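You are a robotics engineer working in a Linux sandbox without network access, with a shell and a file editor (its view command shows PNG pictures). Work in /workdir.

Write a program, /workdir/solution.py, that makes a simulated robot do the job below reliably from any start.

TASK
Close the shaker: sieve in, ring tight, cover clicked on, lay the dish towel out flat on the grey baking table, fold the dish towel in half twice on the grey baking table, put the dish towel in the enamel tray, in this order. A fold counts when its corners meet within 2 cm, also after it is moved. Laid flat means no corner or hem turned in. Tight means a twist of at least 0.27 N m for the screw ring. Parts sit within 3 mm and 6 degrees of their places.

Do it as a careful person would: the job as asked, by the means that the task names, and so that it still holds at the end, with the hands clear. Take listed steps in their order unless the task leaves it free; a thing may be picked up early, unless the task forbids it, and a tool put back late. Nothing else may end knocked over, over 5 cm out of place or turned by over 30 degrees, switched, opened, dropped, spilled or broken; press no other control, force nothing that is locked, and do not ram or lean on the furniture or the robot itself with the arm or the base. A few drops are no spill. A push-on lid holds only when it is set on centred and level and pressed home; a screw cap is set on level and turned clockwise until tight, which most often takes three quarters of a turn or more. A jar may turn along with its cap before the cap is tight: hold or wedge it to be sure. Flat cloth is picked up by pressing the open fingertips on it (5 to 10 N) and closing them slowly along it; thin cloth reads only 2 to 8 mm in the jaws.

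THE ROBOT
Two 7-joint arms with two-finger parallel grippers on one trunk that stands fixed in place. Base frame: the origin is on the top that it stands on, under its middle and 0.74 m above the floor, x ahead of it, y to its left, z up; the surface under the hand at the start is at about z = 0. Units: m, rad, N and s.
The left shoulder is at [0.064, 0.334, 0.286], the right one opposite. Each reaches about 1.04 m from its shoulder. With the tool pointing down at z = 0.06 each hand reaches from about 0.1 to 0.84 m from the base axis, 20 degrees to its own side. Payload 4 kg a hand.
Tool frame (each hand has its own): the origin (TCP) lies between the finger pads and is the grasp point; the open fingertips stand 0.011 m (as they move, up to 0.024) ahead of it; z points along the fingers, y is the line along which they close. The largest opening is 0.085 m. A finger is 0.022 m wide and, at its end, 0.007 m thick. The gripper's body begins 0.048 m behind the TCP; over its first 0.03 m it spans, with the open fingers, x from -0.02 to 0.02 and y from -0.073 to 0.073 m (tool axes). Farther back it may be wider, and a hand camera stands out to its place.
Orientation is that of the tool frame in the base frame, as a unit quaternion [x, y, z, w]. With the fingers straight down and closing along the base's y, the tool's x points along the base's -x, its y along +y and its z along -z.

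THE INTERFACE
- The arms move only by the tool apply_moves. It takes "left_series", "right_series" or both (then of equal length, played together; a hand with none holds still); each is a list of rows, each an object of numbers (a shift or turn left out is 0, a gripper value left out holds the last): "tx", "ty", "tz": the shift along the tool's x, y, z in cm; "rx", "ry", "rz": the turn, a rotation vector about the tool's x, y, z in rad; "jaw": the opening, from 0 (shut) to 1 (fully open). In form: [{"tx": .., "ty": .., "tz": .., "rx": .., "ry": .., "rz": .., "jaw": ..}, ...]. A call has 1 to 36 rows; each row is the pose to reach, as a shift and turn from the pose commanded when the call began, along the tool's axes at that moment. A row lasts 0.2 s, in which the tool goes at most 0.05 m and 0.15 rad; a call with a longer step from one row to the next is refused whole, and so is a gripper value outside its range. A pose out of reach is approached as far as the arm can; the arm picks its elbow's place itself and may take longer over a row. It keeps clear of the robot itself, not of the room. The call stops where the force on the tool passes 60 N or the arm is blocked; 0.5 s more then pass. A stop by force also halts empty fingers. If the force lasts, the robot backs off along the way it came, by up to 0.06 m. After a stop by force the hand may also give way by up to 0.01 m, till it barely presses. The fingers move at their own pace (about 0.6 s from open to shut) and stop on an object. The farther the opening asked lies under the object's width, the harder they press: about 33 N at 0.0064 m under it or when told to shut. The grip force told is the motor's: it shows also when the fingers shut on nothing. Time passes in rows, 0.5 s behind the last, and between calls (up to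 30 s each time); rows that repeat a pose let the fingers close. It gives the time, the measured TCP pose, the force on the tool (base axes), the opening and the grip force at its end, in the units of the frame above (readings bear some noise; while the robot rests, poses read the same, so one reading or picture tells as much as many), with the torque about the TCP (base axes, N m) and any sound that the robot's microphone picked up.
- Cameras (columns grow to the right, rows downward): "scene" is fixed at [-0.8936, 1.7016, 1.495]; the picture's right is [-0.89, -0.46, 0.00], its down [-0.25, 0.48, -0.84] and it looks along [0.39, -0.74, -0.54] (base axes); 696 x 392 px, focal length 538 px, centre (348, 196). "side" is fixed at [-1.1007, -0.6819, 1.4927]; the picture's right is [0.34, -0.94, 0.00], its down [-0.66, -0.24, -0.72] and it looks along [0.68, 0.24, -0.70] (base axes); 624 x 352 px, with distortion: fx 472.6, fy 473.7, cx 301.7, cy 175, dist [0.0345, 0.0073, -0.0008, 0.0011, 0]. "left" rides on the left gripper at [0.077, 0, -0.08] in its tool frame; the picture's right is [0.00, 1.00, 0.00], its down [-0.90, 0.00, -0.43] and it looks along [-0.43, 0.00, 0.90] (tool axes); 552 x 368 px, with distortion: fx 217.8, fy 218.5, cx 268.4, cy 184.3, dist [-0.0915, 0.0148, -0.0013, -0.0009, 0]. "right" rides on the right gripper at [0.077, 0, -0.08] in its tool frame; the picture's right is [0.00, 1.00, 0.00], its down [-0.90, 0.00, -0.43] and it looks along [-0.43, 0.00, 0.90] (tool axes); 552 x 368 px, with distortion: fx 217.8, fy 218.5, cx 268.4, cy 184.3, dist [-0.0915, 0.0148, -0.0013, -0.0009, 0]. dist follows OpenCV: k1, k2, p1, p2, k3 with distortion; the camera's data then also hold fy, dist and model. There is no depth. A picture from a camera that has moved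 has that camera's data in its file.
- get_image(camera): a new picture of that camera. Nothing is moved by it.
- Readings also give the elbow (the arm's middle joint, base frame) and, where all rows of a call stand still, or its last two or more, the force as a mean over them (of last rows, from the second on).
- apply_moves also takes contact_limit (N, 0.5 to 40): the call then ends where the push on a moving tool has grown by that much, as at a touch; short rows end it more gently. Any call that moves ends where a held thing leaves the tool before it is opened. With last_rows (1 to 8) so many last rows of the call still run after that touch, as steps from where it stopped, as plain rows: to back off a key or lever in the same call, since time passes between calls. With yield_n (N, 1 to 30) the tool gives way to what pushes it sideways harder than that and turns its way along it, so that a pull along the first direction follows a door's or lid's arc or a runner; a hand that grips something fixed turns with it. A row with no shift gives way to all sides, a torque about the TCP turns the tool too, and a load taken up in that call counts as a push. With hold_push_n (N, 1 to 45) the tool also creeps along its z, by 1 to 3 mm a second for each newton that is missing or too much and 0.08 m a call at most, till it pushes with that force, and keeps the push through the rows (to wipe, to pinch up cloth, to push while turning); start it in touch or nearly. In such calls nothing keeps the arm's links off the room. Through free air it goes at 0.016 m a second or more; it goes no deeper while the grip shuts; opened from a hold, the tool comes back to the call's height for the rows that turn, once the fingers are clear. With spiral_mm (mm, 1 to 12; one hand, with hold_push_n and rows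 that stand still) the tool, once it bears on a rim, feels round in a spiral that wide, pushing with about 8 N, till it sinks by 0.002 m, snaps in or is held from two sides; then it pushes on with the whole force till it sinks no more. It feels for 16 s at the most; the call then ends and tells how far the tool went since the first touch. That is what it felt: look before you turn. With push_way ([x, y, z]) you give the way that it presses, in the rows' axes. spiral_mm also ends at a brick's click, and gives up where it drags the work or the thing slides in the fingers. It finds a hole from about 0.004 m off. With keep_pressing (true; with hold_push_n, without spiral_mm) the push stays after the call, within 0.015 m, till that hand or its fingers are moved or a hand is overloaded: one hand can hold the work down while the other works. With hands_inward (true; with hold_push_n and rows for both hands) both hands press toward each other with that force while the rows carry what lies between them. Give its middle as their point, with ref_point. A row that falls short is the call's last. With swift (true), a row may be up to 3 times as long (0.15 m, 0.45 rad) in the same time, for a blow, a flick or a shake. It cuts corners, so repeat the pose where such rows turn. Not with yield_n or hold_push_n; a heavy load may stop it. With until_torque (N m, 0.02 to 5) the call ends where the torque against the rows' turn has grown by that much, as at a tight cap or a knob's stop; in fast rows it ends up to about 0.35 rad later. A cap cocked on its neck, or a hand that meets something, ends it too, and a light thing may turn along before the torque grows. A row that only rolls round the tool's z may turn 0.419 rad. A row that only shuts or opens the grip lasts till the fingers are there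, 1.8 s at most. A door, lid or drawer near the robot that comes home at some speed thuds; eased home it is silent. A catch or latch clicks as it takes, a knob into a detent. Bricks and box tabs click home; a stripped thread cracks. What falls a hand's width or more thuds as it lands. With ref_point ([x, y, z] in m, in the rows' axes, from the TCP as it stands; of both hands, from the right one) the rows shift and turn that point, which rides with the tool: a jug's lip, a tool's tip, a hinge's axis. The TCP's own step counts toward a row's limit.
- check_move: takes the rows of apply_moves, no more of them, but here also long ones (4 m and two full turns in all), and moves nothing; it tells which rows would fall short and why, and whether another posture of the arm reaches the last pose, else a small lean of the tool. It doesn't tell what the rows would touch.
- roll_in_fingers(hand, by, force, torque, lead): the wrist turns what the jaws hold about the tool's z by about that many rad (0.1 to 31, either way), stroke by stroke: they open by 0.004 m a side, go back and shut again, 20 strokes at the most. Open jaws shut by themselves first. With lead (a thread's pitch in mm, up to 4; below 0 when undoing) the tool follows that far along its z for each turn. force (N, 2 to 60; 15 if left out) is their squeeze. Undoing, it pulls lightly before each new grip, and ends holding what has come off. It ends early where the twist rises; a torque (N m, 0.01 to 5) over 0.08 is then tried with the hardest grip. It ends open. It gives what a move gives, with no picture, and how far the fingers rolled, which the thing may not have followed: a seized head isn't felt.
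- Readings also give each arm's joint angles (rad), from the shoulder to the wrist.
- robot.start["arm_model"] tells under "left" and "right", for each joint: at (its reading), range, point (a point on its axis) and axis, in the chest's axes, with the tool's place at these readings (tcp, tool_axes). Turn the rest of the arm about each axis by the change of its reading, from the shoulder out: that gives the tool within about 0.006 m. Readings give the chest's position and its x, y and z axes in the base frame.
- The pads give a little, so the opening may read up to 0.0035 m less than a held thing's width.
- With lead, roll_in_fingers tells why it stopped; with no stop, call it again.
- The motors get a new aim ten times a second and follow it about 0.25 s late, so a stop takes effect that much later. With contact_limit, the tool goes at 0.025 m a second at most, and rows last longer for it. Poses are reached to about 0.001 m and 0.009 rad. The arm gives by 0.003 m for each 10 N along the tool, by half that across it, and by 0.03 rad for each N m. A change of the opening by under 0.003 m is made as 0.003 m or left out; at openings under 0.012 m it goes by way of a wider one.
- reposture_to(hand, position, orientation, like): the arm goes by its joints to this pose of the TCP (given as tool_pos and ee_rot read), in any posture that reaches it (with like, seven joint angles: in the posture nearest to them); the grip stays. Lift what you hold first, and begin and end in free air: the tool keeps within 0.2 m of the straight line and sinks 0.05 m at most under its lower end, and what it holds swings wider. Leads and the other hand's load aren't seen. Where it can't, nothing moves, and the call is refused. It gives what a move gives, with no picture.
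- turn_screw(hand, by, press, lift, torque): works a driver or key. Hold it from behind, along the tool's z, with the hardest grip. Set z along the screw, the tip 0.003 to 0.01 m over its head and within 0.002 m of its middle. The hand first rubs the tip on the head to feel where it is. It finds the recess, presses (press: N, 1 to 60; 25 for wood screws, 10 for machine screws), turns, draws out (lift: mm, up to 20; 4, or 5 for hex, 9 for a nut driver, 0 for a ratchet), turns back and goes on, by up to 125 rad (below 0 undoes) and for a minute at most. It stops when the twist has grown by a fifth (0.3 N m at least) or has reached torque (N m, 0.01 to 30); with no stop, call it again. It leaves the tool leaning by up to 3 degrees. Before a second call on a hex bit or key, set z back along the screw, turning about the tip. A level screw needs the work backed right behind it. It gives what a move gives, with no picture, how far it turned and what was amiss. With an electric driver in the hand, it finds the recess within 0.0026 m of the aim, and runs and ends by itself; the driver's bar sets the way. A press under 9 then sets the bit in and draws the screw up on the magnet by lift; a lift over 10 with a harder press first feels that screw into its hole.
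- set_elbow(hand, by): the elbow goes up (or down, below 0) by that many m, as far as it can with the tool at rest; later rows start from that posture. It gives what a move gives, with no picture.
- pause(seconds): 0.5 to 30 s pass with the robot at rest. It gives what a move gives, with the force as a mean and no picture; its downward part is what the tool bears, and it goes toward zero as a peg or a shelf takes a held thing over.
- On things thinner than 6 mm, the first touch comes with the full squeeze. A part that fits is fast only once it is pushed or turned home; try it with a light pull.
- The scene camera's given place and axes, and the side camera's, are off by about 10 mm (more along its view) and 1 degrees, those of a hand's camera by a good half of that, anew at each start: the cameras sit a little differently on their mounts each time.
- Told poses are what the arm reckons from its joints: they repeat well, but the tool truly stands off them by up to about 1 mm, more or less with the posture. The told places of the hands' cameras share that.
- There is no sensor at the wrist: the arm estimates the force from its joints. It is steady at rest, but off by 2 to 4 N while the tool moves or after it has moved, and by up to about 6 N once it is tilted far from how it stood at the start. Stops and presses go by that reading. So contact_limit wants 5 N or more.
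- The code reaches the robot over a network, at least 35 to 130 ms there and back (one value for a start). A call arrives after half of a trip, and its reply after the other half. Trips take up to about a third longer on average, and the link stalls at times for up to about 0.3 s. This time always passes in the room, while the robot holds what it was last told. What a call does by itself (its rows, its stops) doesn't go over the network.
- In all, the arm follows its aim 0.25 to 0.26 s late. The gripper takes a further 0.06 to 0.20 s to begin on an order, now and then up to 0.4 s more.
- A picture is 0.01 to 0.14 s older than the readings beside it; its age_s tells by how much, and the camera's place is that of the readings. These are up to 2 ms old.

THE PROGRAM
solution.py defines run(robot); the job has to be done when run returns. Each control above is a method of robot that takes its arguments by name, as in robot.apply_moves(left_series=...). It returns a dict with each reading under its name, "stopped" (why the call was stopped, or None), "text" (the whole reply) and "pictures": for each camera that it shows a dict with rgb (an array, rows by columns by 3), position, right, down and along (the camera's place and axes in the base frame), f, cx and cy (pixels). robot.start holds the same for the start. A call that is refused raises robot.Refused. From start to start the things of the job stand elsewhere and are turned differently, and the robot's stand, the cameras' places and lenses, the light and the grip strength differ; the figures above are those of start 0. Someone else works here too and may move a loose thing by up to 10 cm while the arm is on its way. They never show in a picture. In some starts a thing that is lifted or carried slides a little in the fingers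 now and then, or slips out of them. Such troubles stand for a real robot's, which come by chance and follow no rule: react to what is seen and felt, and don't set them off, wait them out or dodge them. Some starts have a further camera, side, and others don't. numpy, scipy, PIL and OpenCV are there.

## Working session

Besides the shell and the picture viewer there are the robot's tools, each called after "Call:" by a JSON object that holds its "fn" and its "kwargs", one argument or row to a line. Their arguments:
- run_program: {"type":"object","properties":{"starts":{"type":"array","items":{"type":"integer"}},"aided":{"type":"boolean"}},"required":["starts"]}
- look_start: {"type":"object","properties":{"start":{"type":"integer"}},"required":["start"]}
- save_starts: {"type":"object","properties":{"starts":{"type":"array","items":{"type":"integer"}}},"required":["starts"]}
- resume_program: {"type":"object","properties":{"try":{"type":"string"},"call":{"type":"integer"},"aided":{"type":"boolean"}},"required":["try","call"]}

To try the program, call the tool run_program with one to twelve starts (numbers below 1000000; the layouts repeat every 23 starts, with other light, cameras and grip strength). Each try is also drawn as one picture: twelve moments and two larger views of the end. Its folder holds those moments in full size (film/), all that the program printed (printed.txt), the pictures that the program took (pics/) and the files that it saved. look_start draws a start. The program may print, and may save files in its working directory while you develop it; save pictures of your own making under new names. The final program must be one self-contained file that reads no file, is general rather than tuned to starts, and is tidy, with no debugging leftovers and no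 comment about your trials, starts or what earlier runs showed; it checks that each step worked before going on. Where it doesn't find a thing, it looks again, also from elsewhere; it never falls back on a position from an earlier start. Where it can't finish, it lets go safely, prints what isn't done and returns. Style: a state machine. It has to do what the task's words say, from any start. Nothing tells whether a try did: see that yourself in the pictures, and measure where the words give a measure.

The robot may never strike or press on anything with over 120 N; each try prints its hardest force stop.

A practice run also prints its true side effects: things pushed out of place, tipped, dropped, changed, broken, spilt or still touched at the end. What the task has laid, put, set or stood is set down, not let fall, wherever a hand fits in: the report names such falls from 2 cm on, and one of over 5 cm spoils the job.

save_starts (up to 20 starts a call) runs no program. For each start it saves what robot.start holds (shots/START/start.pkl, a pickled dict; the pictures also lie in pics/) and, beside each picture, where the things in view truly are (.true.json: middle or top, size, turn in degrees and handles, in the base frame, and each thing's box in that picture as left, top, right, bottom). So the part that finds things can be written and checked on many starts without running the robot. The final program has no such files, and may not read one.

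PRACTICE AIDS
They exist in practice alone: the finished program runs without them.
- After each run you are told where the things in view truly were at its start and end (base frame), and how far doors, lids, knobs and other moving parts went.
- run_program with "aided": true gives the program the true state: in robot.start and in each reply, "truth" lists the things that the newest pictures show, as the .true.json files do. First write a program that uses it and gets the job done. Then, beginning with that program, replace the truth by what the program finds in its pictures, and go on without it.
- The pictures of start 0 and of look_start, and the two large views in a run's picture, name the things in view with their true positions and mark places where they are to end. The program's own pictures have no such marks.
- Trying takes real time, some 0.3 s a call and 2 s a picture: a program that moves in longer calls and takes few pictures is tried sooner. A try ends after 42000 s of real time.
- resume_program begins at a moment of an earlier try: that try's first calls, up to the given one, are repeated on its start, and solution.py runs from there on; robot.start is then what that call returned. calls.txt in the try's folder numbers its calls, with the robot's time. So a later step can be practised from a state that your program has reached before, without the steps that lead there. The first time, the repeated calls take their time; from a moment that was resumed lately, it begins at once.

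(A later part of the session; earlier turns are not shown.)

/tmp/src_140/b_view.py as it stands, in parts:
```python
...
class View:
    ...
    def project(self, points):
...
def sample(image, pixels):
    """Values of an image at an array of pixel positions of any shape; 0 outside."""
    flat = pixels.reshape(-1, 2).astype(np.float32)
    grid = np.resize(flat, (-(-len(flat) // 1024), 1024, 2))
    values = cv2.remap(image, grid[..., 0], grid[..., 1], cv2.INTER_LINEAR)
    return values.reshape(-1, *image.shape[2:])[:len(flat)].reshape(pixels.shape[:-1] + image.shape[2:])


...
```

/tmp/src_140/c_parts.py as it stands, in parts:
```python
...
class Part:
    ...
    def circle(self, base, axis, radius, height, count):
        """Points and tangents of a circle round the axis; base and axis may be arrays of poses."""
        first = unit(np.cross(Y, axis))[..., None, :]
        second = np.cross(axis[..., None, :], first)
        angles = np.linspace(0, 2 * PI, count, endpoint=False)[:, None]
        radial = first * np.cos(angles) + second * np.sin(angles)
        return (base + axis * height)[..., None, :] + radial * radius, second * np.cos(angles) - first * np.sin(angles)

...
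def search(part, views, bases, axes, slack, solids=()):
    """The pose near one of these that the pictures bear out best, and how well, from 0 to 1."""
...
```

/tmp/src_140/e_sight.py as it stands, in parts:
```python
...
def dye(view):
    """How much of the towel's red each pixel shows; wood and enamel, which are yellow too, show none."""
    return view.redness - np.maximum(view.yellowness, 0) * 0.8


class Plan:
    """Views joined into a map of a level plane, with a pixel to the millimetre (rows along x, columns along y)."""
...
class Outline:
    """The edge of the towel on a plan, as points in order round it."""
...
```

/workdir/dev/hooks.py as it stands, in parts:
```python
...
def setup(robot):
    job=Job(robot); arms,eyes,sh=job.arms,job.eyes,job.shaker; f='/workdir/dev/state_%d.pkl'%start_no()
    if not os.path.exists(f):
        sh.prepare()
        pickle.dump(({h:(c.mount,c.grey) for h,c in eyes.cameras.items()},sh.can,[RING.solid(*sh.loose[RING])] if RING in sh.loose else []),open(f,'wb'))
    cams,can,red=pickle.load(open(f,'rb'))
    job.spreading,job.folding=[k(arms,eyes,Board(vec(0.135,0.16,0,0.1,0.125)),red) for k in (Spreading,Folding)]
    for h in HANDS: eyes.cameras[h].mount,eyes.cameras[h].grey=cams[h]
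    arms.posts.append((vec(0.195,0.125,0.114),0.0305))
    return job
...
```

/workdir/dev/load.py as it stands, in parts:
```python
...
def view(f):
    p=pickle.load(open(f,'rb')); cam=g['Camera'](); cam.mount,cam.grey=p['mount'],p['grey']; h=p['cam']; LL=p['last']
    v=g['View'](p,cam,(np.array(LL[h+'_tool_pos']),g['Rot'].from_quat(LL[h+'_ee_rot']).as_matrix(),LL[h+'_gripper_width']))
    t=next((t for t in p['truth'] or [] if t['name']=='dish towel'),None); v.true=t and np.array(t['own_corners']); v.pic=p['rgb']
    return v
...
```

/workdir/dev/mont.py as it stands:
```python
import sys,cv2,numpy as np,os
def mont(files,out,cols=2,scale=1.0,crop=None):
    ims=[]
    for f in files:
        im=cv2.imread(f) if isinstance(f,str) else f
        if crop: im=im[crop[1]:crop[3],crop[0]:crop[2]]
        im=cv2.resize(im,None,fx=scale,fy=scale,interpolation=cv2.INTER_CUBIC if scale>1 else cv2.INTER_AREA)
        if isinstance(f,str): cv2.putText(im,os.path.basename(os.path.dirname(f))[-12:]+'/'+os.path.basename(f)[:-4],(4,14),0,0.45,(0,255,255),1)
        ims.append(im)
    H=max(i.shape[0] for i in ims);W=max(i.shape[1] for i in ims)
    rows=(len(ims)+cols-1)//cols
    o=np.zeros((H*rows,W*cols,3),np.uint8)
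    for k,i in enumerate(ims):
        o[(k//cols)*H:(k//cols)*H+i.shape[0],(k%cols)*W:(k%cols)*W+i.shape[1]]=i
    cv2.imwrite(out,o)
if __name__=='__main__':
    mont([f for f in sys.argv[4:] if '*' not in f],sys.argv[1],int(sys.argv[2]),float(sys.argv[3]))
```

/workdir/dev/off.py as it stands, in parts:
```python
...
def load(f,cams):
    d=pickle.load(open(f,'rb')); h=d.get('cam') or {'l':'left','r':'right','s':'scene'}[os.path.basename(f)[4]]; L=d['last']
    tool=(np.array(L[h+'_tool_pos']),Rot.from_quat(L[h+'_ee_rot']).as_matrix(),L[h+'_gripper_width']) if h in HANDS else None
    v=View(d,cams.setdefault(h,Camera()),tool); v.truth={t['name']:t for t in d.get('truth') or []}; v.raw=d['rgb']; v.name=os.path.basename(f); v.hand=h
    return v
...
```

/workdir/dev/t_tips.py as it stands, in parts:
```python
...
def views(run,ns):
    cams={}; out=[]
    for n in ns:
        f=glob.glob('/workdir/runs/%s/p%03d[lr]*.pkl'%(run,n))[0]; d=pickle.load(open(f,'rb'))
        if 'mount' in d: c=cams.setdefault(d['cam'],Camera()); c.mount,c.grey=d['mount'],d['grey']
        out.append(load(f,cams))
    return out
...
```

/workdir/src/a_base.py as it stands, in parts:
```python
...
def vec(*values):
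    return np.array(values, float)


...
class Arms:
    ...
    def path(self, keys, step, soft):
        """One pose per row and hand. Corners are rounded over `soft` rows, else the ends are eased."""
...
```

View /tmp/a.png

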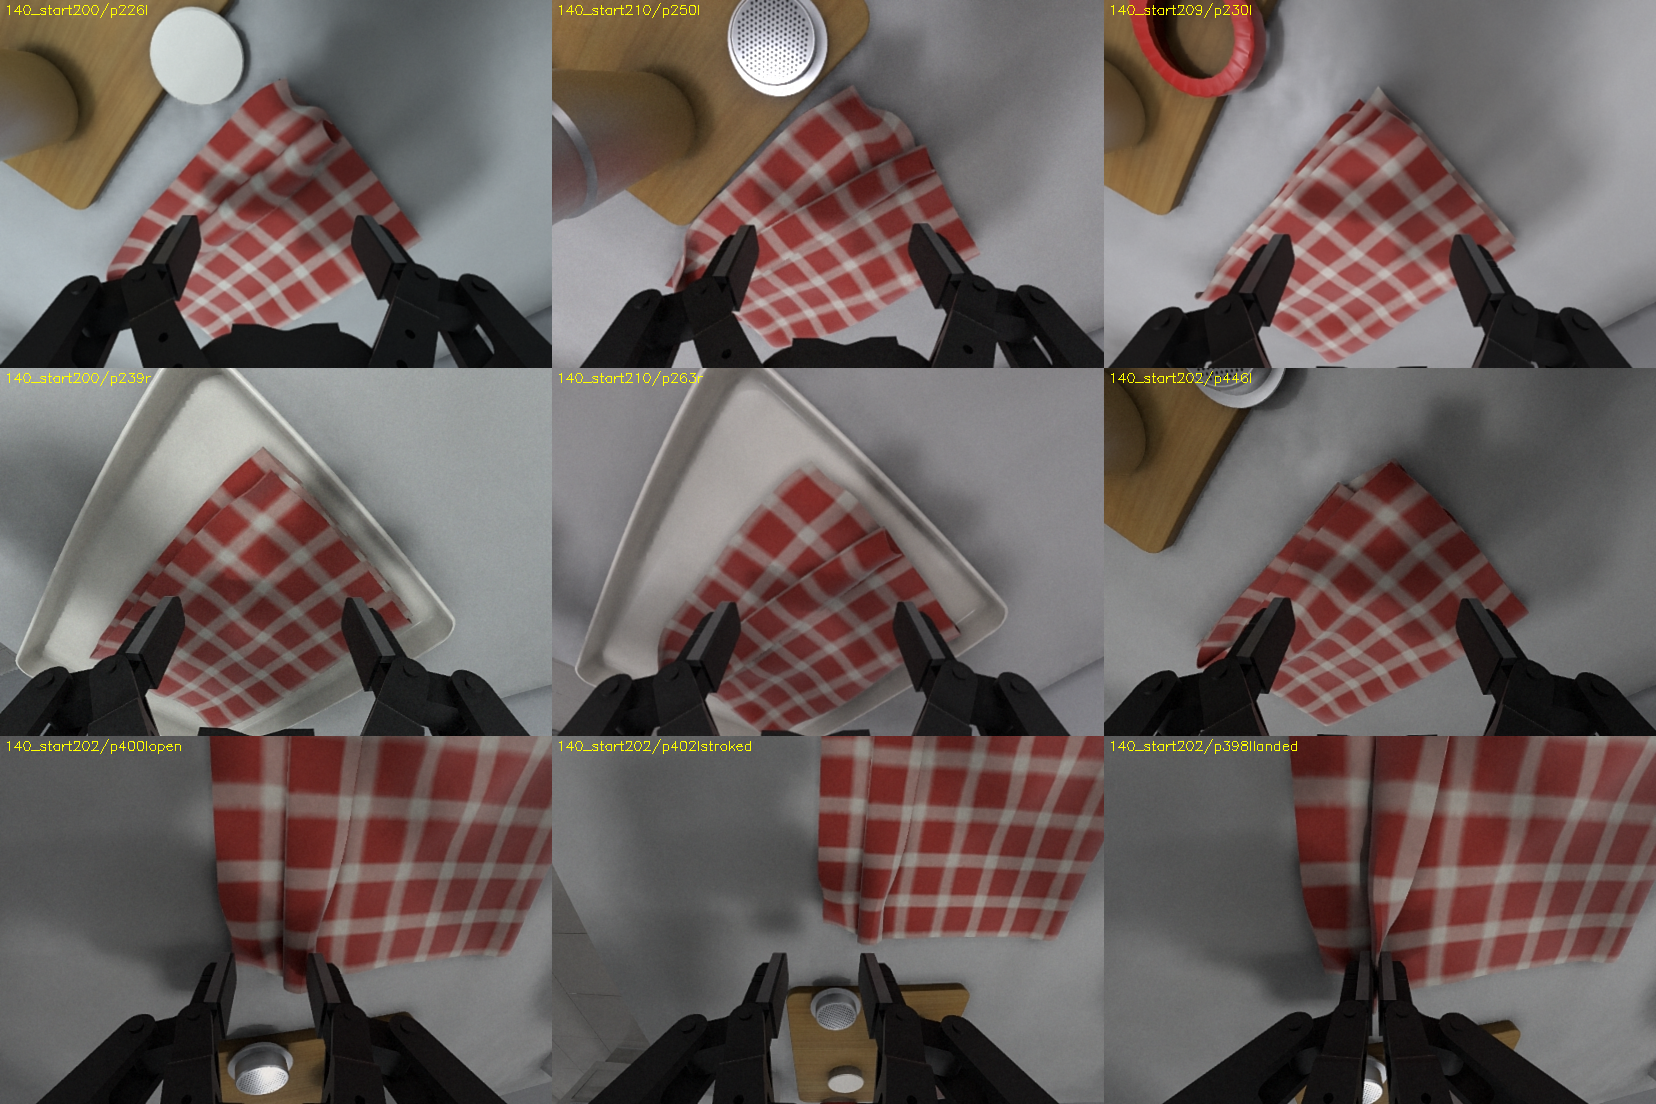

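View /tmp/b.png

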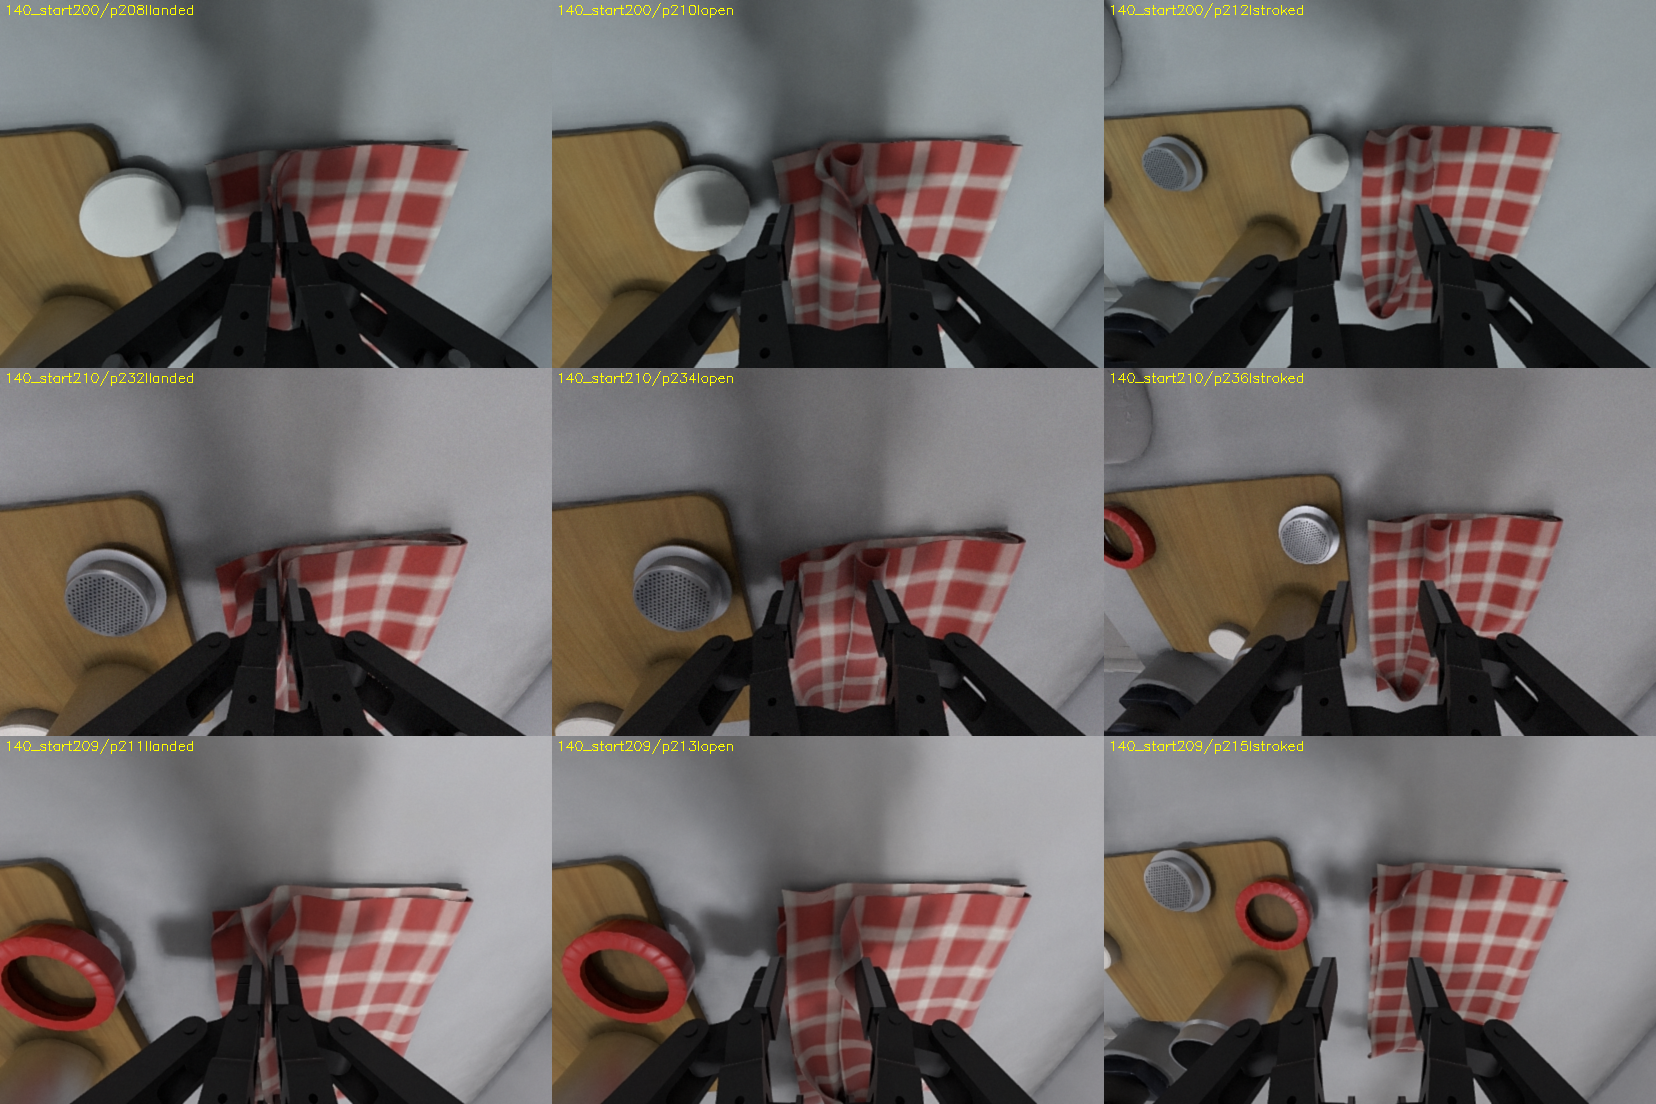

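```bash
cd /workdir; cat dev/load.py; cat src/b_view.py | head -120; grep -E "GAPS|STAGG" runs/140_start200/log.txt | awk '/STAGGER left/{f=1} f' | head -6 | cut -c1-160
```

```text
"offline: the program's namespace g, and view(pkl)"
import sys,re,pickle,glob,os,numpy as np,cv2
src=''.join(open(f).read() for f in sorted(glob.glob('/workdir/src/[a-z]_*.py')))
src=''.join(l for l in src.splitlines(True) if not l.rstrip().endswith('# DEV'))
g={}; exec(src,g)
def view(f):
    p=pickle.load(open(f,'rb')); cam=g['Camera'](); cam.mount,cam.grey=p['mount'],p['grey']; h=p['cam']; LL=p['last']
    v=g['View'](p,cam,(np.array(LL[h+'_tool_pos']),g['Rot'].from_quat(LL[h+'_ee_rot']).as_matrix(),LL[h+'_gripper_width']))
    t=next((t for t in p['truth'] or [] if t['name']=='dish towel'),None); v.true=t and np.array(t['own_corners']); v.pic=p['rgb']
    return v
def cs(l): return np.array([[int(v) for v in p.split()] for p in re.findall(r'\(([-\d ]+)\)',l)])

# ---------------------------------------------------------------- pictures

class Camera:
    """What is learnt about a camera: its offset from the told pose (own axes) and how it renders grey."""

    def __init__(self):
        self.mount, self.grey = np.zeros(6), None


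class View:
    """One picture, with its geometry and its colours relative to the grey table."""

    def __init__(self, picture, camera, tool=None, load=None):
        self.camera, self.tool, self.load = camera, tool, load
        self.told = np.array(picture['position'], float)
        self.told_axes = Rot.from_matrix(np.column_stack([picture[k] for k in ('right', 'down', 'along')])).as_matrix()
        self.focal = vec(picture['f'], picture.get('fy', picture['f']))
        self.centre = vec(picture['cx'], picture['cy'])
        self.dist = np.array(picture.get('dist', np.zeros(5)), float)
        rgb = picture['rgb'].astype(np.float32)
        level = rgb.mean(axis=2)
        bright = (level >= np.median(level)) & (rgb.max(axis=2) < 250)
        if camera.grey is None:
            camera.grey = np.median(rgb[bright] / level[bright, None], axis=0)
        self.rgb = rgb / (camera.grey * np.median(level[bright])).astype(np.float32)
        red, green, blue = cv2.split(cv2.GaussianBlur(self.rgb, (0, 0), 0.6))
        self.level = (red + green + blue) / 3
        self.redness = np.log((red + 0.06) / (green + 0.06))
        self.yellowness = np.log((green + 0.06) / (blue + 0.06))
        self.colour = cv2.merge([self.level, 1.5 * (red - green), 1.5 * (green - blue)])

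    @property
    def place(self):
        return self.told + self.told_axes @ self.camera.mount[:3]

    @property
    def axes(self):
        return self.told_axes @ turned(self.camera.mount[3:])

    def project(self, points):
        local = (points - self.place) @ self.axes
        flat = local[..., :2] / np.maximum(local[..., 2:], 1e-3)
        x, y = np.moveaxis(flat / np.maximum(norm(flat) / 2, 1)[..., None], -1, 0)
        k1, k2, p1, p2, k3 = self.dist
        r2 = x * x + y * y
        scale = 1 + r2 * (k1 + r2 * (k2 + r2 * k3))
        return np.stack([x * scale + 2 * p1 * x * y + p2 * (r2 + 2 * x * x),
                         y * scale + 2 * p2 * x * y + p1 * (r2 + 2 * y * y)], axis=-1) * self.focal + self.centre

    def rays(self, pixels):
        matrix = np.array([[self.focal[0], 0, self.centre[0]], [0, self.focal[1], self.centre[1]], [0, 0, 1]])
        flat = cv2.undistortPoints(np.array(pixels, float).reshape(-1, 1, 2), matrix, self.dist).reshape(-1, 2)
        return unit(np.c_[flat, np.ones(len(flat))] @ self.axes.T)

    def on_plane(self, pixels, height):
        rays = self.rays(pixels)
        return self.place + rays * ((height - self.place[2]) / np.minimum(rays[:, 2:], -1e-3))

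    def clear(self, solids=(), margin=3):
        """1 where the picture is hidden neither by the hand's fingers and load nor by the hull of one of the solids."""
        mask = np.ones(self.level.shape, np.uint8)
        solids = list(solids)
        if self.tool is not None:
            position, axes, width = self.tool
            tip, half = tip_ahead(width), width / 2
            sections = [(0.011, half, half + 0.008, tip), (0.011, half, half + 0.012, tip - 0.036),
                        (0.019, half - 0.006, half + 0.03, tip - 0.042), (0.02, 0, 0.075, -0.055)]
            solids += [] if self.load is None else [position + self.load @ axes.T]
            for side in (-1, 1):
                rims = [[(x * s, y * side, z) for s in (-1, 1) for y in (inner, outer)] for x, inner, outer, z in sections]
                solids += [position + np.array(a + b) @ axes.T for a, b in zip(rims, rims[1:])]
        for solid in solids:
            cv2.fillConvexPoly(mask, cv2.convexHull(np.round(self.project(solid)).astype(np.int32)), 0)
        return cv2.erode(mask, np.ones((2 * margin + 1,) * 2), borderValue=0).astype(np.float32)


def sample(image, pixels):
    """Values of an image at an array of pixel positions of any shape; 0 outside."""
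    flat = pixels.reshape(-1, 2).astype(np.float32)
    grid = np.resize(flat, (-(-len(flat) // 1024), 1024, 2))
    values = cv2.remap(image, grid[..., 0], grid[..., 1], cv2.INTER_LINEAR)
    return values.reshape(-1, *image.shape[2:])[:len(flat)].reshape(pixels.shape[:-1] + image.shape[2:])


def blobs(mask, least=1):
    """The connected parts of a mask, largest first."""
    _, labels, stats, _ = cv2.connectedComponentsWithStats(mask.astype(np.uint8))
    return [labels == i + 1 for i in np.argsort(-stats[1:, cv2.CC_STAT_AREA]) if stats[i + 1, cv2.CC_STAT_AREA] >= least]


def pixels_of(mask):
    return np.argwhere(mask)[:, ::-1].astype(float)


def edge_normals(view, points, along):
    """Pixels of points on a curve, and the curve's normals in the picture (to the right of `along`, seen from above)."""
    pixels = view.project(points)
    tangent = unit(view.project(points + along * 0.0005) - pixels)
    return pixels, np.stack([-tangent[..., 1], tangent[..., 0]], axis=-1)


def nearest_edges(image, pixels, normals, reach):
    """Offset along each normal to the best edge within reach, and its contrast. In a
    one-channel image only edges count that fall along the normal."""
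    steps = np.arange(-reach - 1, reach + 1.01, 0.25)
    profile = sample(image, pixels[:, None] + steps[:, None] * normals[:, None])
    fall = profile[:, :-6] - profile[:, 6:]
    contrast, steps = norm(fall) if fall.ndim == 3 else fall, steps[3:-3]
    peak = np.pad((contrast[:, 1:-1] >= contrast[:, :-2]) & (contrast[:, 1:-1] > contrast[:, 2:]), ((0, 0), (1, 1)))
    best = np.argmax(peak * contrast * np.exp(-(steps / reach) ** 2), axis=1).clip(1, len(steps) - 2)
    before, top, after = (contrast[np.arange(len(best)), best + i] for i in (-1, 0, 1))
    shift = np.clip((before - after) / np.minimum(2 * (before - 2 * top + after), -1e-6), -0.5, 0.5)
    return steps[best] + 0.25 * shift, top * peak[np.arange(len(best)), best]


def fit_outline(guess, outline, sights, reaches, prior, faint=0.05):
    """Fit a model's outline to the edges in pictures.

    outline(values, view) gives points, tangents and which of them show; sights are (view, image, clear mask);
STAGGER left 23 [[327, 235], [306, 240], [304, 237]] [299, 238, 0] [[1.0, -0.02, 0.0], [-0.032, -0.999, 0.0]]
GAPS shut (307 216 3) (311 213 1) (363 217 10) (309 218 6) 01:5 32:54 03:4 12:52 02:56 13:7 0.25
GAPS towed (262 -543 7) (264 -549 5) (261 -555 25) (262 -544 13) 01:6 32:16 03:6 12:21 02:21 13:9 0.25
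GAPS survey (262 -543 7) (264 -549 5) (261 -555 25) (262 -544 13) 01:6 32:16 03:6 12:21 02:21 13:9 0.26
STAGGER right 7 [[262, -552], [262, -545], [261, -545]] [262, -545, 0] [[0.31, -0.951, 0.0], [-0.937, -0.349, 0.0]]
GAPS shut (244 -542 7) (247 -548 5) (241 -557 27) (244 -543 13) 01:7 32:20 03:6 12:24 02:25 13:9 0.25
```

```bash
cd /workdir; cat > dev/packets.py <<'E'
import glob,re,os,pickle
out=[]
for d in sorted(glob.glob('/workdir/runs/1[1-9][0-9]_start*')):
    if not os.path.exists(d+'/log.txt'): continue
    pics=[];last=None
    for l in open(d+'/log.txt'):
        m=re.search(r' pic (p\d+[lr])',l)
        if m: pics.append(m.group(1))
        if l.startswith('GAPS survey') and 'unseen' not in l:
            try: op=float(l.split()[-1])
            except: continue
            g=dict((k,int(v)) for k,v in re.findall(r'(\d\d):(\d+)',l))
            half=0.46<op<0.54 and ((g['01']<90 and g['32']<90) or (g['03']<90 and g['12']<90)) and max(g.values())>300
            quart=0.22<op<0.33 and sorted(g.values())[2]<90 and (max(g.values())<100 or sorted(g.values())[2]<20)
            key=l.split('01:')[0]
            if (half or quart) and len(pics)>1 and pics[-2][-1]=='l' and pics[-1][-1]=='r' and int(pics[-1][1:-1])-int(pics[-2][1:-1])==1 and key!=last:
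                last=key; out.append((d,pics[-2],pics[-1],'half' if half else 'quarter')); print(os.path.basename(d),pics[-2],out[-1][-1],l[12:].strip()[:120])
pickle.dump(out,open('/tmp/packets.pkl','wb'))
E
python3 dev/packets.py
```

```text
110_start211 p021l half (615 -103 4) (623 -102 1) (278 -94 1) (280 -98 3) 01:8 32:4 03:335 12:345 02:337 13:343 0.51
111_start200 p230l half (280 -97 4) (278 -99 1) (622 -103 1) (622 -102 6) 01:4 32:5 03:342 12:344 02:342 13:344 0.52
111_start201 p213l half (613 -107 5) (625 -103 1) (281 -90 1) (270 -93 1) 01:13 32:11 03:343 12:344 02:332 13:355 0.51
111_start202 p129l half (278 -98 3) (282 -94 1) (621 -99 10) (619 -99 16) 01:5 32:6 03:341 12:339 02:343 13:337 0.51
111_start202 p162l quarter (553 49 1) (517 87 7) (558 70 3) (560 52 7) 01:52 32:18 03:9 12:44 02:21 13:55 0.28
111_start202 p321l half (608 -98 19) (613 -96 8) (274 -81 1) (279 -92 1) 01:12 32:12 03:329 12:339 02:334 13:334 0.5
111_start202 p353l quarter (550 56 19) (538 76 6) (555 54 6) (562 51 7) 01:26 32:7 03:17 12:27 02:14 13:34 0.27
111_start204 p213l half (276 -98 1) (290 -79 1) (612 -102 1) (616 -101 13) 01:23 32:12 03:340 12:322 02:336 13:326 0.51
111_start205 p226l half (283 -97 12) (280 -92 7) (619 -98 2) (621 -100 10) 01:7 32:8 03:338 12:339 02:336 13:341 0.51
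111_start205 p258l quarter (545 66 1) (538 74 1) (535 77 9) (537 74 16) 01:10 32:7 03:18 12:9 02:16 13:15 0.26
111_start206 p215l half (624 -104 12) (626 -102 11) (285 -92 1) (280 -98 6) 01:3 32:9 03:344 12:341 02:339 13:346 0.51
111_start206 p247l quarter (535 76 9) (526 87 11) (523 83 1) (505 34 1) 01:14 32:52 03:52 12:11 02:16 13:57 0.27
111_start207 p251l half (615 -101 11) (606 -83 1) (280 -90 1) (274 -94 1) 01:22 32:7 03:341 12:326 02:335 13:332 0.52
111_start207 p284l quarter (559 56 13) (534 81 2) (536 80 1) (554 53 5) 01:37 32:32 03:9 12:2 02:35 13:34 0.27
111_start208 p247l half (623 -102 12) (627 -101 1) (287 -92 1) (282 -96 1) 01:11 32:6 03:341 12:340 02:336 13:345 0.51
111_start209 p120l half (620 -101 12) (622 -102 1) (277 -94 1) (281 -99 2) 01:11 32:6 03:339 12:345 02:343 13:341 0.52
111_start209 p344l half (619 -104 13) (624 -104 1) (283 -92 3) (278 -94 1) 01:13 32:5 03:341 12:341 02:336 13:346 0.52
111_start209 p377l quarter (548 60 15) (536 78 1) (554 63 1) (560 47 7) 01:25 32:18 03:19 12:23 02:15 13:39 0.28
111_start210 p232l half (621 -101 3) (619 -100 1) (279 -95 1) (275 -100 2) 01:3 32:6 03:346 12:340 02:342 13:344 0.51
111_start210 p264l quarter (535 76 9) (531 85 11) (522 79 3) (532 75 2) 01:10 32:10 03:7 12:13 02:14 13:13 0.26
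111_start211 p226l half (620 -103 15) (619 -97 8) (279 -94 1) (277 -96 3) 01:9 32:3 03:343 12:340 02:341 13:342 0.52
111_start211 p259l quarter (548 64 13) (523 89 7) (549 67 2) (540 35 1) 01:35 32:33 03:32 12:34 02:11 13:56 0.28
113_start200 p244l half (623 -104 12) (623 -100 8) (282 -92 1) (281 -97 2) 01:5 32:5 03:342 12:341 02:341 13:342 0.51
113_start200 p271l quarter (545 71 18) (529 81 12) (539 86 5) (545 72 1) 01:19 32:15 03:17 12:13 02:20 13:21 0.27
113_start201 p287l half (283 -99 7) (283 -98 1) (624 -93 6) (625 -102 8) 01:6 32:9 03:342 12:341 02:341 13:342 0.52
113_start201 p311l quarter (551 62 1) (544 65 5) (548 74 8) (552 73 9) 01:8 32:4 03:13 12:10 02:14 13:12 0.26
113_start202 p213l half (276 -103 8) (280 -95 5) (618 -97 2) (620 -101 9) 01:9 32:8 03:344 12:338 02:342 13:340 0.51
113_start202 p237l quarter (553 68 2) (541 76 1) (543 78 5) (546 75 11) 01:14 32:7 03:13 12:4 02:14 13:11 0.26
113_start204 p138l half (622 -103 7) (626 -104 1) (285 -95 1) (283 -96 3) 01:7 32:3 03:339 12:341 02:337 13:343 0.51
113_start204 p158l half (602 -97 7) (619 -95 1) (302 -95 1) (299 -95 3) 01:18 32:3 03:303 12:317 02:300 13:320 0.47
113_start205 p187l half (285 -96 16) (286 -86 16) (623 -100 3) (621 -102 3) 01:10 32:2 03:336 12:337 02:338 13:335 0.52
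113_start205 p212l quarter (549 64 1) (543 82 3) (548 84 8) (542 78 9) 01:19 32:8 03:17 12:7 02:21 13:7 0.26
113_start206 p235l half (619 -101 9) (621 -100 9) (282 -96 1) (282 -93 3) 01:2 32:3 03:337 12:339 02:337 13:339 0.51
113_start206 p259l quarter (538 75 11) (541 73 11) (526 74 2) (527 65 1) 01:3 32:9 03:17 12:17 02:15 13:18 0.27
113_start207 p180l half (619 -100 15) (609 -84 1) (281 -87 1) (281 -98 1) 01:23 32:11 03:338 12:328 02:338 13:328 0.51
113_start207 p205l quarter (540 69 18) (539 81 6) (541 80 5) (547 70 4) 01:16 32:11 03:15 12:2 02:17 13:13 0.27
113_start209 p144l half (282 -100 9) (276 -93 8) (618 -97 1) (625 -100 8) 01:9 32:10 03:343 12:342 02:336 13:349 0.52
113_start209 p168l quarter (550 66 1) (490 57 4) (543 75 3) (545 77 11) 01:60 32:8 03:15 12:55 02:11 13:58 0.27
113_start209 p313l half (277 -88 1) (279 -96 8) (619 -100 5) (621 -98 3) 01:10 32:3 03:344 12:340 02:342 13:342 0.51
113_start209 p337l quarter (518 74 1) (510 43 1) (539 74 6) (536 78 3) 01:32 32:5 03:18 12:42 02:21 13:43 0.27
114_start205 p002l half (285 -96 16) (286 -86 16) (623 -100 3) (621 -102 3) 01:10 32:2 03:336 12:337 02:338 13:335 0.52
114_start205 p035l quarter (552 45 2) (541 50 5) (551 53 6) (551 51 8) 01:12 32:2 03:8 12:10 02:9 13:10 0.27
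117_start205 p002l half (285 -96 16) (286 -86 16) (623 -100 3) (621 -102 3) 01:10 32:2 03:336 12:337 02:338 13:335 0.52
117_start205 p035l quarter (552 42 1) (542 48 5) (555 51 6) (555 48 7) 01:12 32:3 03:9 12:13 02:10 13:13 0.26
119_start200 p278l half (288 -98 19) (284 -95 13) (623 -93 1) (619 -100 8) 01:7 32:10 03:331 12:339 02:335 13:335 0.5
119_start200 p311l quarter (550 45 1) (540 56 1) (544 56 2) (548 53 11) 01:14 32:10 03:12 12:4 02:12 13:13 0.26
119_start201 p142l half (281 -102 3) (289 -79 1) (614 -99 5) (622 -95 7) 01:24 32:9 03:341 12:325 02:333 13:333 0.51
119_start201 p394l half (618 -102 11) (619 -100 1) (275 -93 1) (283 -93 7) 01:10 32:9 03:335 12:344 02:343 13:336 0.51
119_start201 p427l quarter (551 53 10) (549 57 3) (560 52 5) (549 12 1) 01:8 32:41 03:42 12:12 02:10 13:45 0.26
119_start202 p184l half (282 -95 13) (275 -93 1) (619 -98 5) (619 -97 15) 01:14 32:10 03:337 12:344 02:337 13:344 0.52
119_start202 p217l quarter (560 44 1) (532 79 1) (558 53 7) (552 56 18) 01:44 32:12 03:22 12:37 02:11 13:34 0.27
119_start202 p350l half (625 -98 2) (629 -88 1) (286 -93 1) (284 -100 2) 01:10 32:7 03:341 12:343 02:339 13:345 0.49
119_start202 p383l quarter (547 60 9) (531 62 3) (529 61 2) (532 55 1) 01:17 32:6 03:17 12:2 02:19 13:7 0.26
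119_start203 p123l half (626 -102 2) (607 -87 1) (278 -95 1) (281 -98 2) 01:24 32:4 03:345 12:329 02:348 13:326 0.52
119_start204 p425l half (281 -101 10) (282 -92 9) (619 -97 1) (620 -98 2) 01:9 32:1 03:339 12:337 02:338 13:338 0.5
119_start205 p123l half (284 -97 3) (279 -92 3) (621 -104 1) (625 -102 6) 01:7 32:6 03:341 12:342 02:337 13:346 0.52
119_start205 p143l half (298 -92 2) (291 -87 3) (612 -106 1) (613 -101 6) 01:8 32:7 03:315 12:321 02:314 13:322 0.48
119_start205 p342l half (615 -102 5) (619 -102 10) (278 -96 3) (274 -96 1) 01:6 32:4 03:341 12:341 02:337 13:345 0.51
119_start205 p375l quarter (551 56 9) (548 53 14) (553 44 2) (551 56 6) 01:6 32:12 03:2 12:15 02:14 13:9 0.26
119_start206 p272l half (284 -98 14) (276 -91 1) (619 -100 1) (619 -99 3) 01:16 32:2 03:335 12:343 02:335 13:343 0.51
119_start206 p305l quarter (554 60 1) (511 105 1) (540 76 4) (544 59 6) 01:62 32:17 03:11 12:41 02:21 13:56 0.29
119_start207 p153l half (286 -98 18) (283 -78 16) (619 -102 1) (622 -101 8) 01:20 32:7 03:336 12:337 02:333 13:339 0.51
119_start207 p186l quarter (550 40 1) (527 39 1) (552 52 5) (550 50 9) 01:23 32:4 03:12 12:28 02:12 13:26 0.26
119_start208 p152l half (623 -100 5) (626 -102 2) (282 -98 1) (281 -102 2) 01:4 32:4 03:342 12:344 02:341 13:345 0.51
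119_start208 p185l quarter (549 53 9) (548 60 5) (552 58 5) (553 46 3) 01:8 32:12 03:10 12:4 02:7 13:15 0.26
119_start208 p329l half (283 -99 2) (275 -96 1) (621 -99 1) (624 -97 10) 01:8 32:9 03:341 12:346 02:338 13:349 0.52
119_start208 p363l quarter (558 42 1) (537 70 4) (558 39 3) (558 44 14) 01:35 32:12 03:13 12:37 02:3 13:34 0.27
119_start209 p227l half (286 -100 5) (278 -94 1) (621 -101 1) (624 -99 16) 01:10 32:15 03:338 12:343 02:335 13:346 0.52
119_start209 p247l half (304 -97 4) (292 -90 1) (610 -104 1) (610 -100 16) 01:14 32:15 03:306 12:318 02:306 13:318 0.47
119_start210 p370l half (284 -101 8) (278 -95 5) (621 -97 6) (624 -94 15) 01:8 32:9 03:340 12:343 02:337 13:346 0.52
119_start211 p127l half (284 -100 17) (284 -79 15) (620 -100 2) (626 -97 5) 01:21 32:7 03:342 12:336 02:336 13:342 0.52
119_start211 p160l quarter (555 46 1) (515 61 1) (566 41 5) (555 52 7) 01:42 32:15 03:8 12:54 02:12 13:41 0.27
119_start211 p379l half (283 -95 5) (276 -94 4) (614 -102 6) (627 -102 2) 01:7 32:13 03:344 12:338 02:331 13:351 0.52
119_start211 p413l quarter (560 53 3) (560 51 1) (560 45 10) (542 81 2) 01:2 32:41 03:33 12:10 02:10 13:35 0.27
120_start205 p002l half (285 -96 16) (286 -86 16) (623 -100 3) (621 -102 3) 01:10 32:2 03:336 12:337 02:338 13:335 0.52
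120_start205 p026l quarter (300 -34 2) (303 -59 2) (297 -60 12) (300 -43 8) 01:25 32:17 03:10 12:11 02:28 13:17 0.27
121_start205 p002l half (285 -96 16) (286 -86 16) (623 -100 3) (621 -102 3) 01:10 32:2 03:336 12:337 02:338 13:335 0.52
121_start205 p027l quarter (306 -43 1) (305 -62 3) (302 -64 9) (307 -57 9) 01:19 32:8 03:16 12:7 02:22 13:8 0.26
122_start205 p002l half (285 -96 16) (286 -86 16) (623 -100 3) (621 -102 3) 01:10 32:2 03:336 12:337 02:338 13:335 0.52
122_start205 p027l quarter (302 -91 1) (303 -111 2) (307 -114 15) (305 -98 11) 01:20 32:16 03:12 12:13 02:27 13:15 0.27
123_start205 p002l half (285 -96 16) (286 -86 16) (623 -100 3) (621 -102 3) 01:10 32:2 03:336 12:337 02:338 13:335 0.52
124_start205 p002l half (285 -96 16) (286 -86 16) (623 -100 3) (621 -102 3) 01:10 32:2 03:336 12:337 02:338 13:335 0.52
125_start205 p002l half (285 -96 16) (286 -86 16) (623 -100 3) (621 -102 3) 01:10 32:2 03:336 12:337 02:338 13:335 0.52
125_start205 p026l quarter (306 -74 1) (313 -94 3) (307 -89 8) (308 -85 9) 01:21 32:4 03:13 12:9 02:16 13:11 0.26
126_start205 p002l half (285 -96 16) (286 -86 16) (623 -100 3) (621 -102 3) 01:10 32:2 03:336 12:337 02:338 13:335 0.52
127_start205 p002l half (285 -96 16) (286 -86 16) (623 -100 3) (621 -102 3) 01:10 32:2 03:336 12:337 02:338 13:335 0.52
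128_start205 p002l half (285 -96 16) (286 -86 16) (623 -100 3) (621 -102 3) 01:10 32:2 03:336 12:337 02:338 13:335 0.52
129_start205 p002l half (285 -96 16) (286 -86 16) (623 -100 3) (621 -102 3) 01:10 32:2 03:336 12:337 02:338 13:335 0.52
129_start205 p025l quarter (622 -101 13) (617 -101 12) (621 -101 1) (618 -103 2) 01:5 32:3 03:11 12:11 02:12 13:10 0.26
131_start211 p023l half (329 -197 2) (347 -178 21) (681 -187 12) (675 -190 1) 01:32 32:12 03:346 12:334 02:352 13:328 0.51
131_start211 p047l quarter (476 -119 12) (647 -185 1) (647 -181 3) (641 -182 1) 01:183 32:6 03:176 12:4 02:182 13:6 0.26
131_start211 p066l quarter (482 -122 13) (649 -162 5) (653 -174 5) (648 -178 1) 01:171 32:7 03:175 12:12 02:178 13:16 0.26
133_start211 p023l half (333 -206 2) (342 -187 20) (674 -188 11) (678 -193 1) 01:27 32:11 03:345 12:332 02:341 13:336 0.5
133_start211 p047l quarter (642 -198 11) (648 -191 1) (620 -207 6) (623 -210 1) 01:13 32:6 03:24 12:32 02:24 13:31 0.26
134_start211 p023l half (335 -206 2) (340 -187 20) (673 -190 11) (680 -192 1) 01:26 32:12 03:345 12:333 02:338 13:340 0.5
134_start211 p047l quarter (626 -187 16) (629 -180 29) (679 -190 3) (685 -191 1) 01:15 32:6 03:61 12:57 02:54 13:63 0.23
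135_start211 p028l half (333 -207 2) (340 -180 20) (672 -211 13) (677 -212 1) 01:33 32:13 03:344 12:333 02:339 13:339 0.51
135_start211 p055l quarter (616 -206 23) (648 -189 1) (625 -208 3) (628 -206 1) 01:42 32:4 03:25 12:29 02:22 13:26 0.27
136_start211 p046l half (330 -209 1) (338 -198 17) (670 -202 12) (675 -202 1) 01:20 32:12 03:345 12:332 02:340 13:337 0.51
136_start211 p088l quarter (400 -108 1) (624 -192 4) (632 -202 2) (637 -199 1) 01:239 32:5 03:253 12:12 02:250 13:15 0.29
137_start211 p061l half (348 -230 1) (350 -209 11) (676 -204 21) (691 -217 1) 01:23 32:28 03:343 12:326 02:329 13:341 0.51
138_start211 p060l half (344 -248 2) (348 -219 19) (683 -213 13) (686 -219 1) 01:33 32:13 03:343 12:335 02:340 13:338 0.51
138_start211 p096l quarter (614 -221 22) (626 -214 1) (618 -215 3) (621 -219 1) 01:25 32:5 03:22 12:8 02:20 13:7 0.26
139_start211 p052l half (295 188 12) (294 188 1) (634 210 1) (629 203 10) 01:11 32:12 03:334 12:340 02:339 13:335 0.5
139_start211 p076l quarter (297 190 3) (297 190 1) (295 179 19) (276 181 12) 01:2 32:20 03:24 12:21 02:19 13:25 0.26
140_start200 p168l half (291 227 10) (295 225 1) (632 232 4) (619 229 11) 01:10 32:15 03:328 12:337 02:341 13:324 0.5
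140_start200 p223l quarter (302 238 3) (306 236 1) (356 240 12) (304 241 5) 01:4 32:52 03:4 12:51 02:54 13:6 0.25
140_start202 p412l half (317 168 11) (331 220 1) (664 210 1) (651 157 7) 01:54 32:54 03:334 12:333 02:349 13:326 0.5
140_start202 p443l quarter (318 160 8) (332 225 1) (331 222 14) (319 161 10) 01:66 32:62 03:2 12:13 02:63 13:65 0.26
140_start204 p393l half (321 219 31) (305 212 10) (648 215 1) (640 207 18) 01:27 32:20 03:319 12:343 02:328 13:335 0.5
140_start205 p167l half (624 244 11) (624 245 1) (287 215 4) (298 220 7) 01:10 32:12 03:326 12:338 02:338 13:327 0.5
140_start205 p202l quarter (289 211 4) (550 117 1) (285 211 3) (294 216 3) 01:277 32:10 03:7 12:281 02:4 13:274 0.31
140_start206 p312l half (302 210 12) (300 209 2) (639 228 1) (628 215 27) 01:10 32:31 03:326 12:339 02:337 13:329 0.51
140_start209 p195l half (646 218 28) (659 208 1) (315 232 2) (320 224 16) 01:31 32:16 03:326 12:344 02:332 13:339 0.5
140_start209 p227l quarter (324 237 11) (335 230 24) (320 224 2) (325 219 11) 01:18 32:11 03:18 12:27 02:16 13:19 0.27
140_start210 p216l half (621 211 7) (620 211 1) (279 208 6) (305 204 3) 01:6 32:26 03:316 12:341 02:342 13:315 0.51
140_start210 p247l quarter (271 228 2) (348 234 13) (277 218 5) (295 223 2) 01:78 32:18 03:24 12:73 02:12 13:55 0.27
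140_start211 p325l half (663 208 18) (660 206 6) (317 212 1) (320 219 19) 01:12 32:19 03:343 12:343 02:346 13:340 0.5
```

```bash
cd /workdir; cat > dev/relief.py <<'E'
import sys; sys.path.insert(0,'/workdir/dev')
from load import *
from mont import mont
globals().update({k:v for k,v in g.items() if not k.startswith('__')})
P=pickle.load(open('/tmp/packets.pkl','rb'))
P=[p for p in P if int(os.path.basename(p[0])[:3])>=137]
def relief(views,centre,reach=0.13):
    cells=np.moveaxis(np.mgrid[-reach:reach:0.002,-reach:reach:0.002],0,-1); pts=np.concatenate([cells+centre[:2],np.zeros(cells.shape[:2]+(1,))],-1)
    hs=np.arange(-0.004,0.04,0.001); cost=[]
    dy=[dye(v) for v in views]
    for h in hs:
        a,b=(sample(d,v.project(pts+Z*h)) for d,v in zip(dy,views))
        B=lambda x:cv2.GaussianBlur(x,(0,0),2.5)
        ma,mb=B(a),B(b)
        cost.append((B(a*b)-ma*mb)/np.sqrt((B(a*a)-ma*ma+1e-3)*(B(b*b)-mb*mb+1e-3)))
    cost=np.array(cost); return hs[cost.argmax(0)],cost.max(0),sample(dy[0],views[0].project(pts+Z*0.006))
ims=[]
for d,l,r,kind in P:
    vs=[view(d+'/'+l+'.pkl'),view(d+'/'+r+'.pkl')]; t=vs[0].true
    c=t.mean(0)*[1,1,0]; c[1]-=np.sign(c[1])*0.06
    if kind=='quarter': c[0]+=0.06*np.sign(0.47-c[0])
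    H,Q,D=relief(vs,c,0.2)
    a=cv2.applyColorMap(np.clip((H+0.004)/0.034*255,0,255).astype(np.uint8),cv2.COLORMAP_TURBO); a[(Q<0.6)]=0
    b=cv2.cvtColor(np.clip(D*200,0,255).astype(np.uint8),cv2.COLOR_GRAY2BGR)
    for p in t:
        q=((p-c)[:2]/0.002+100).astype(int)
        for im in (a,b): cv2.circle(im,(int(q[1]),int(q[0])),1,(255,0,255),-1)
    im=np.hstack([a[::-1,::-1],b[::-1,::-1]]).copy(); cv2.putText(im,os.path.basename(d)+l,(2,12),0,0.4,(0,255,255),1); ims.append(im)
mont(ims,'/tmp/a.png',4,1.0)
E
time python3 dev/relief.py
```

```text
real	0m7.068s
user	0m6.914s
sys	0m0.167s
```

View /tmp/a.png

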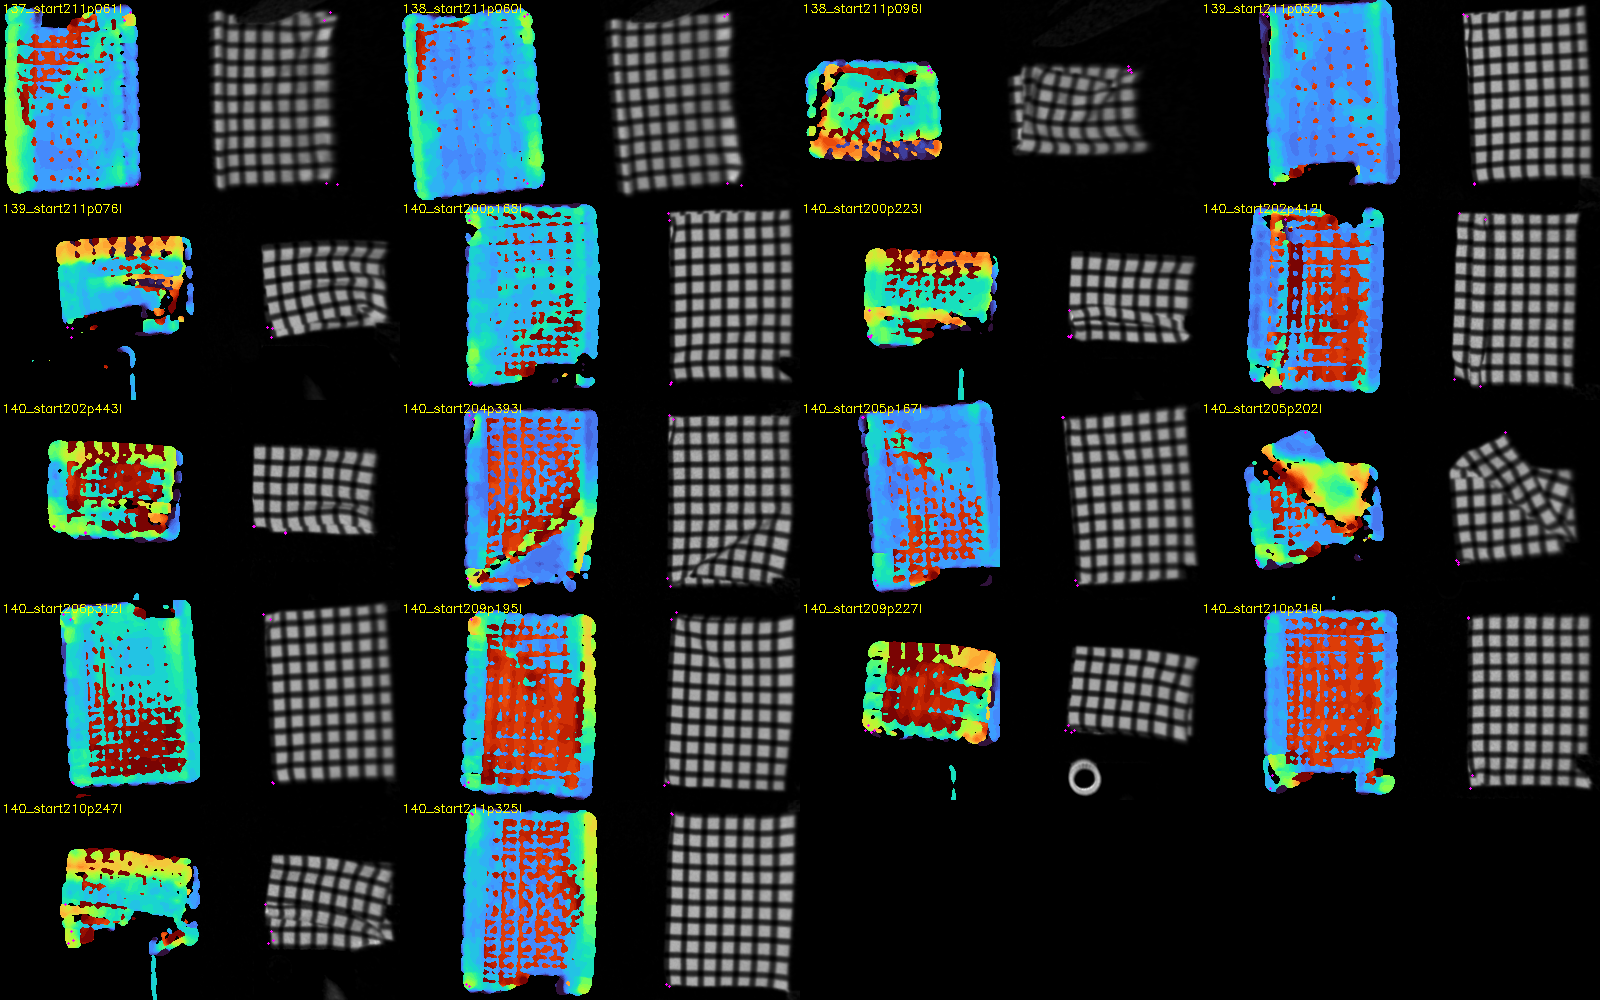

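```bash
cd /workdir; cat > dev/regular.py <<'E'
import sys; sys.path.insert(0,'/workdir/dev')
from load import *
from mont import mont
globals().update({k:v for k,v in g.items() if not k.startswith('__')})
P=pickle.load(open('/tmp/packets.pkl','rb'))
P=[p for p in P if int(os.path.basename(p[0])[:3])>=139]
ims=[]
for d,l,r,kind in P:
    vs=[view(d+'/'+l+'.pkl'),view(d+'/'+r+'.pkl')]; t=vs[0].true
    h=0.004 if kind=='half' else 0.01
    o=Outline(Plan(vs,vec(0.48,0.11,0),(0.22,0.16),height=h))
    D=o.plan.dye
    im=cv2.cvtColor(np.clip(D*200,0,255).astype(np.uint8),cv2.COLOR_GRAY2BGR); im[~o.plan.seen]=(80,0,0)
    for p in t:
        q=((p-o.plan.origin)*1000).astype(int); cv2.circle(im,(int(q[1]),int(q[0])),2,(255,0,255),-1)
    im=im[::-1,::-1].copy(); cv2.putText(im,os.path.basename(d)+l,(2,12),0,0.4,(0,255,255),1); ims.append(im)
mont(ims,'/tmp/a.png',5,1.0)
E
time python3 dev/regular.py
```

```text
real	0m1.505s
user	0m1.634s
sys	0m0.132s
```

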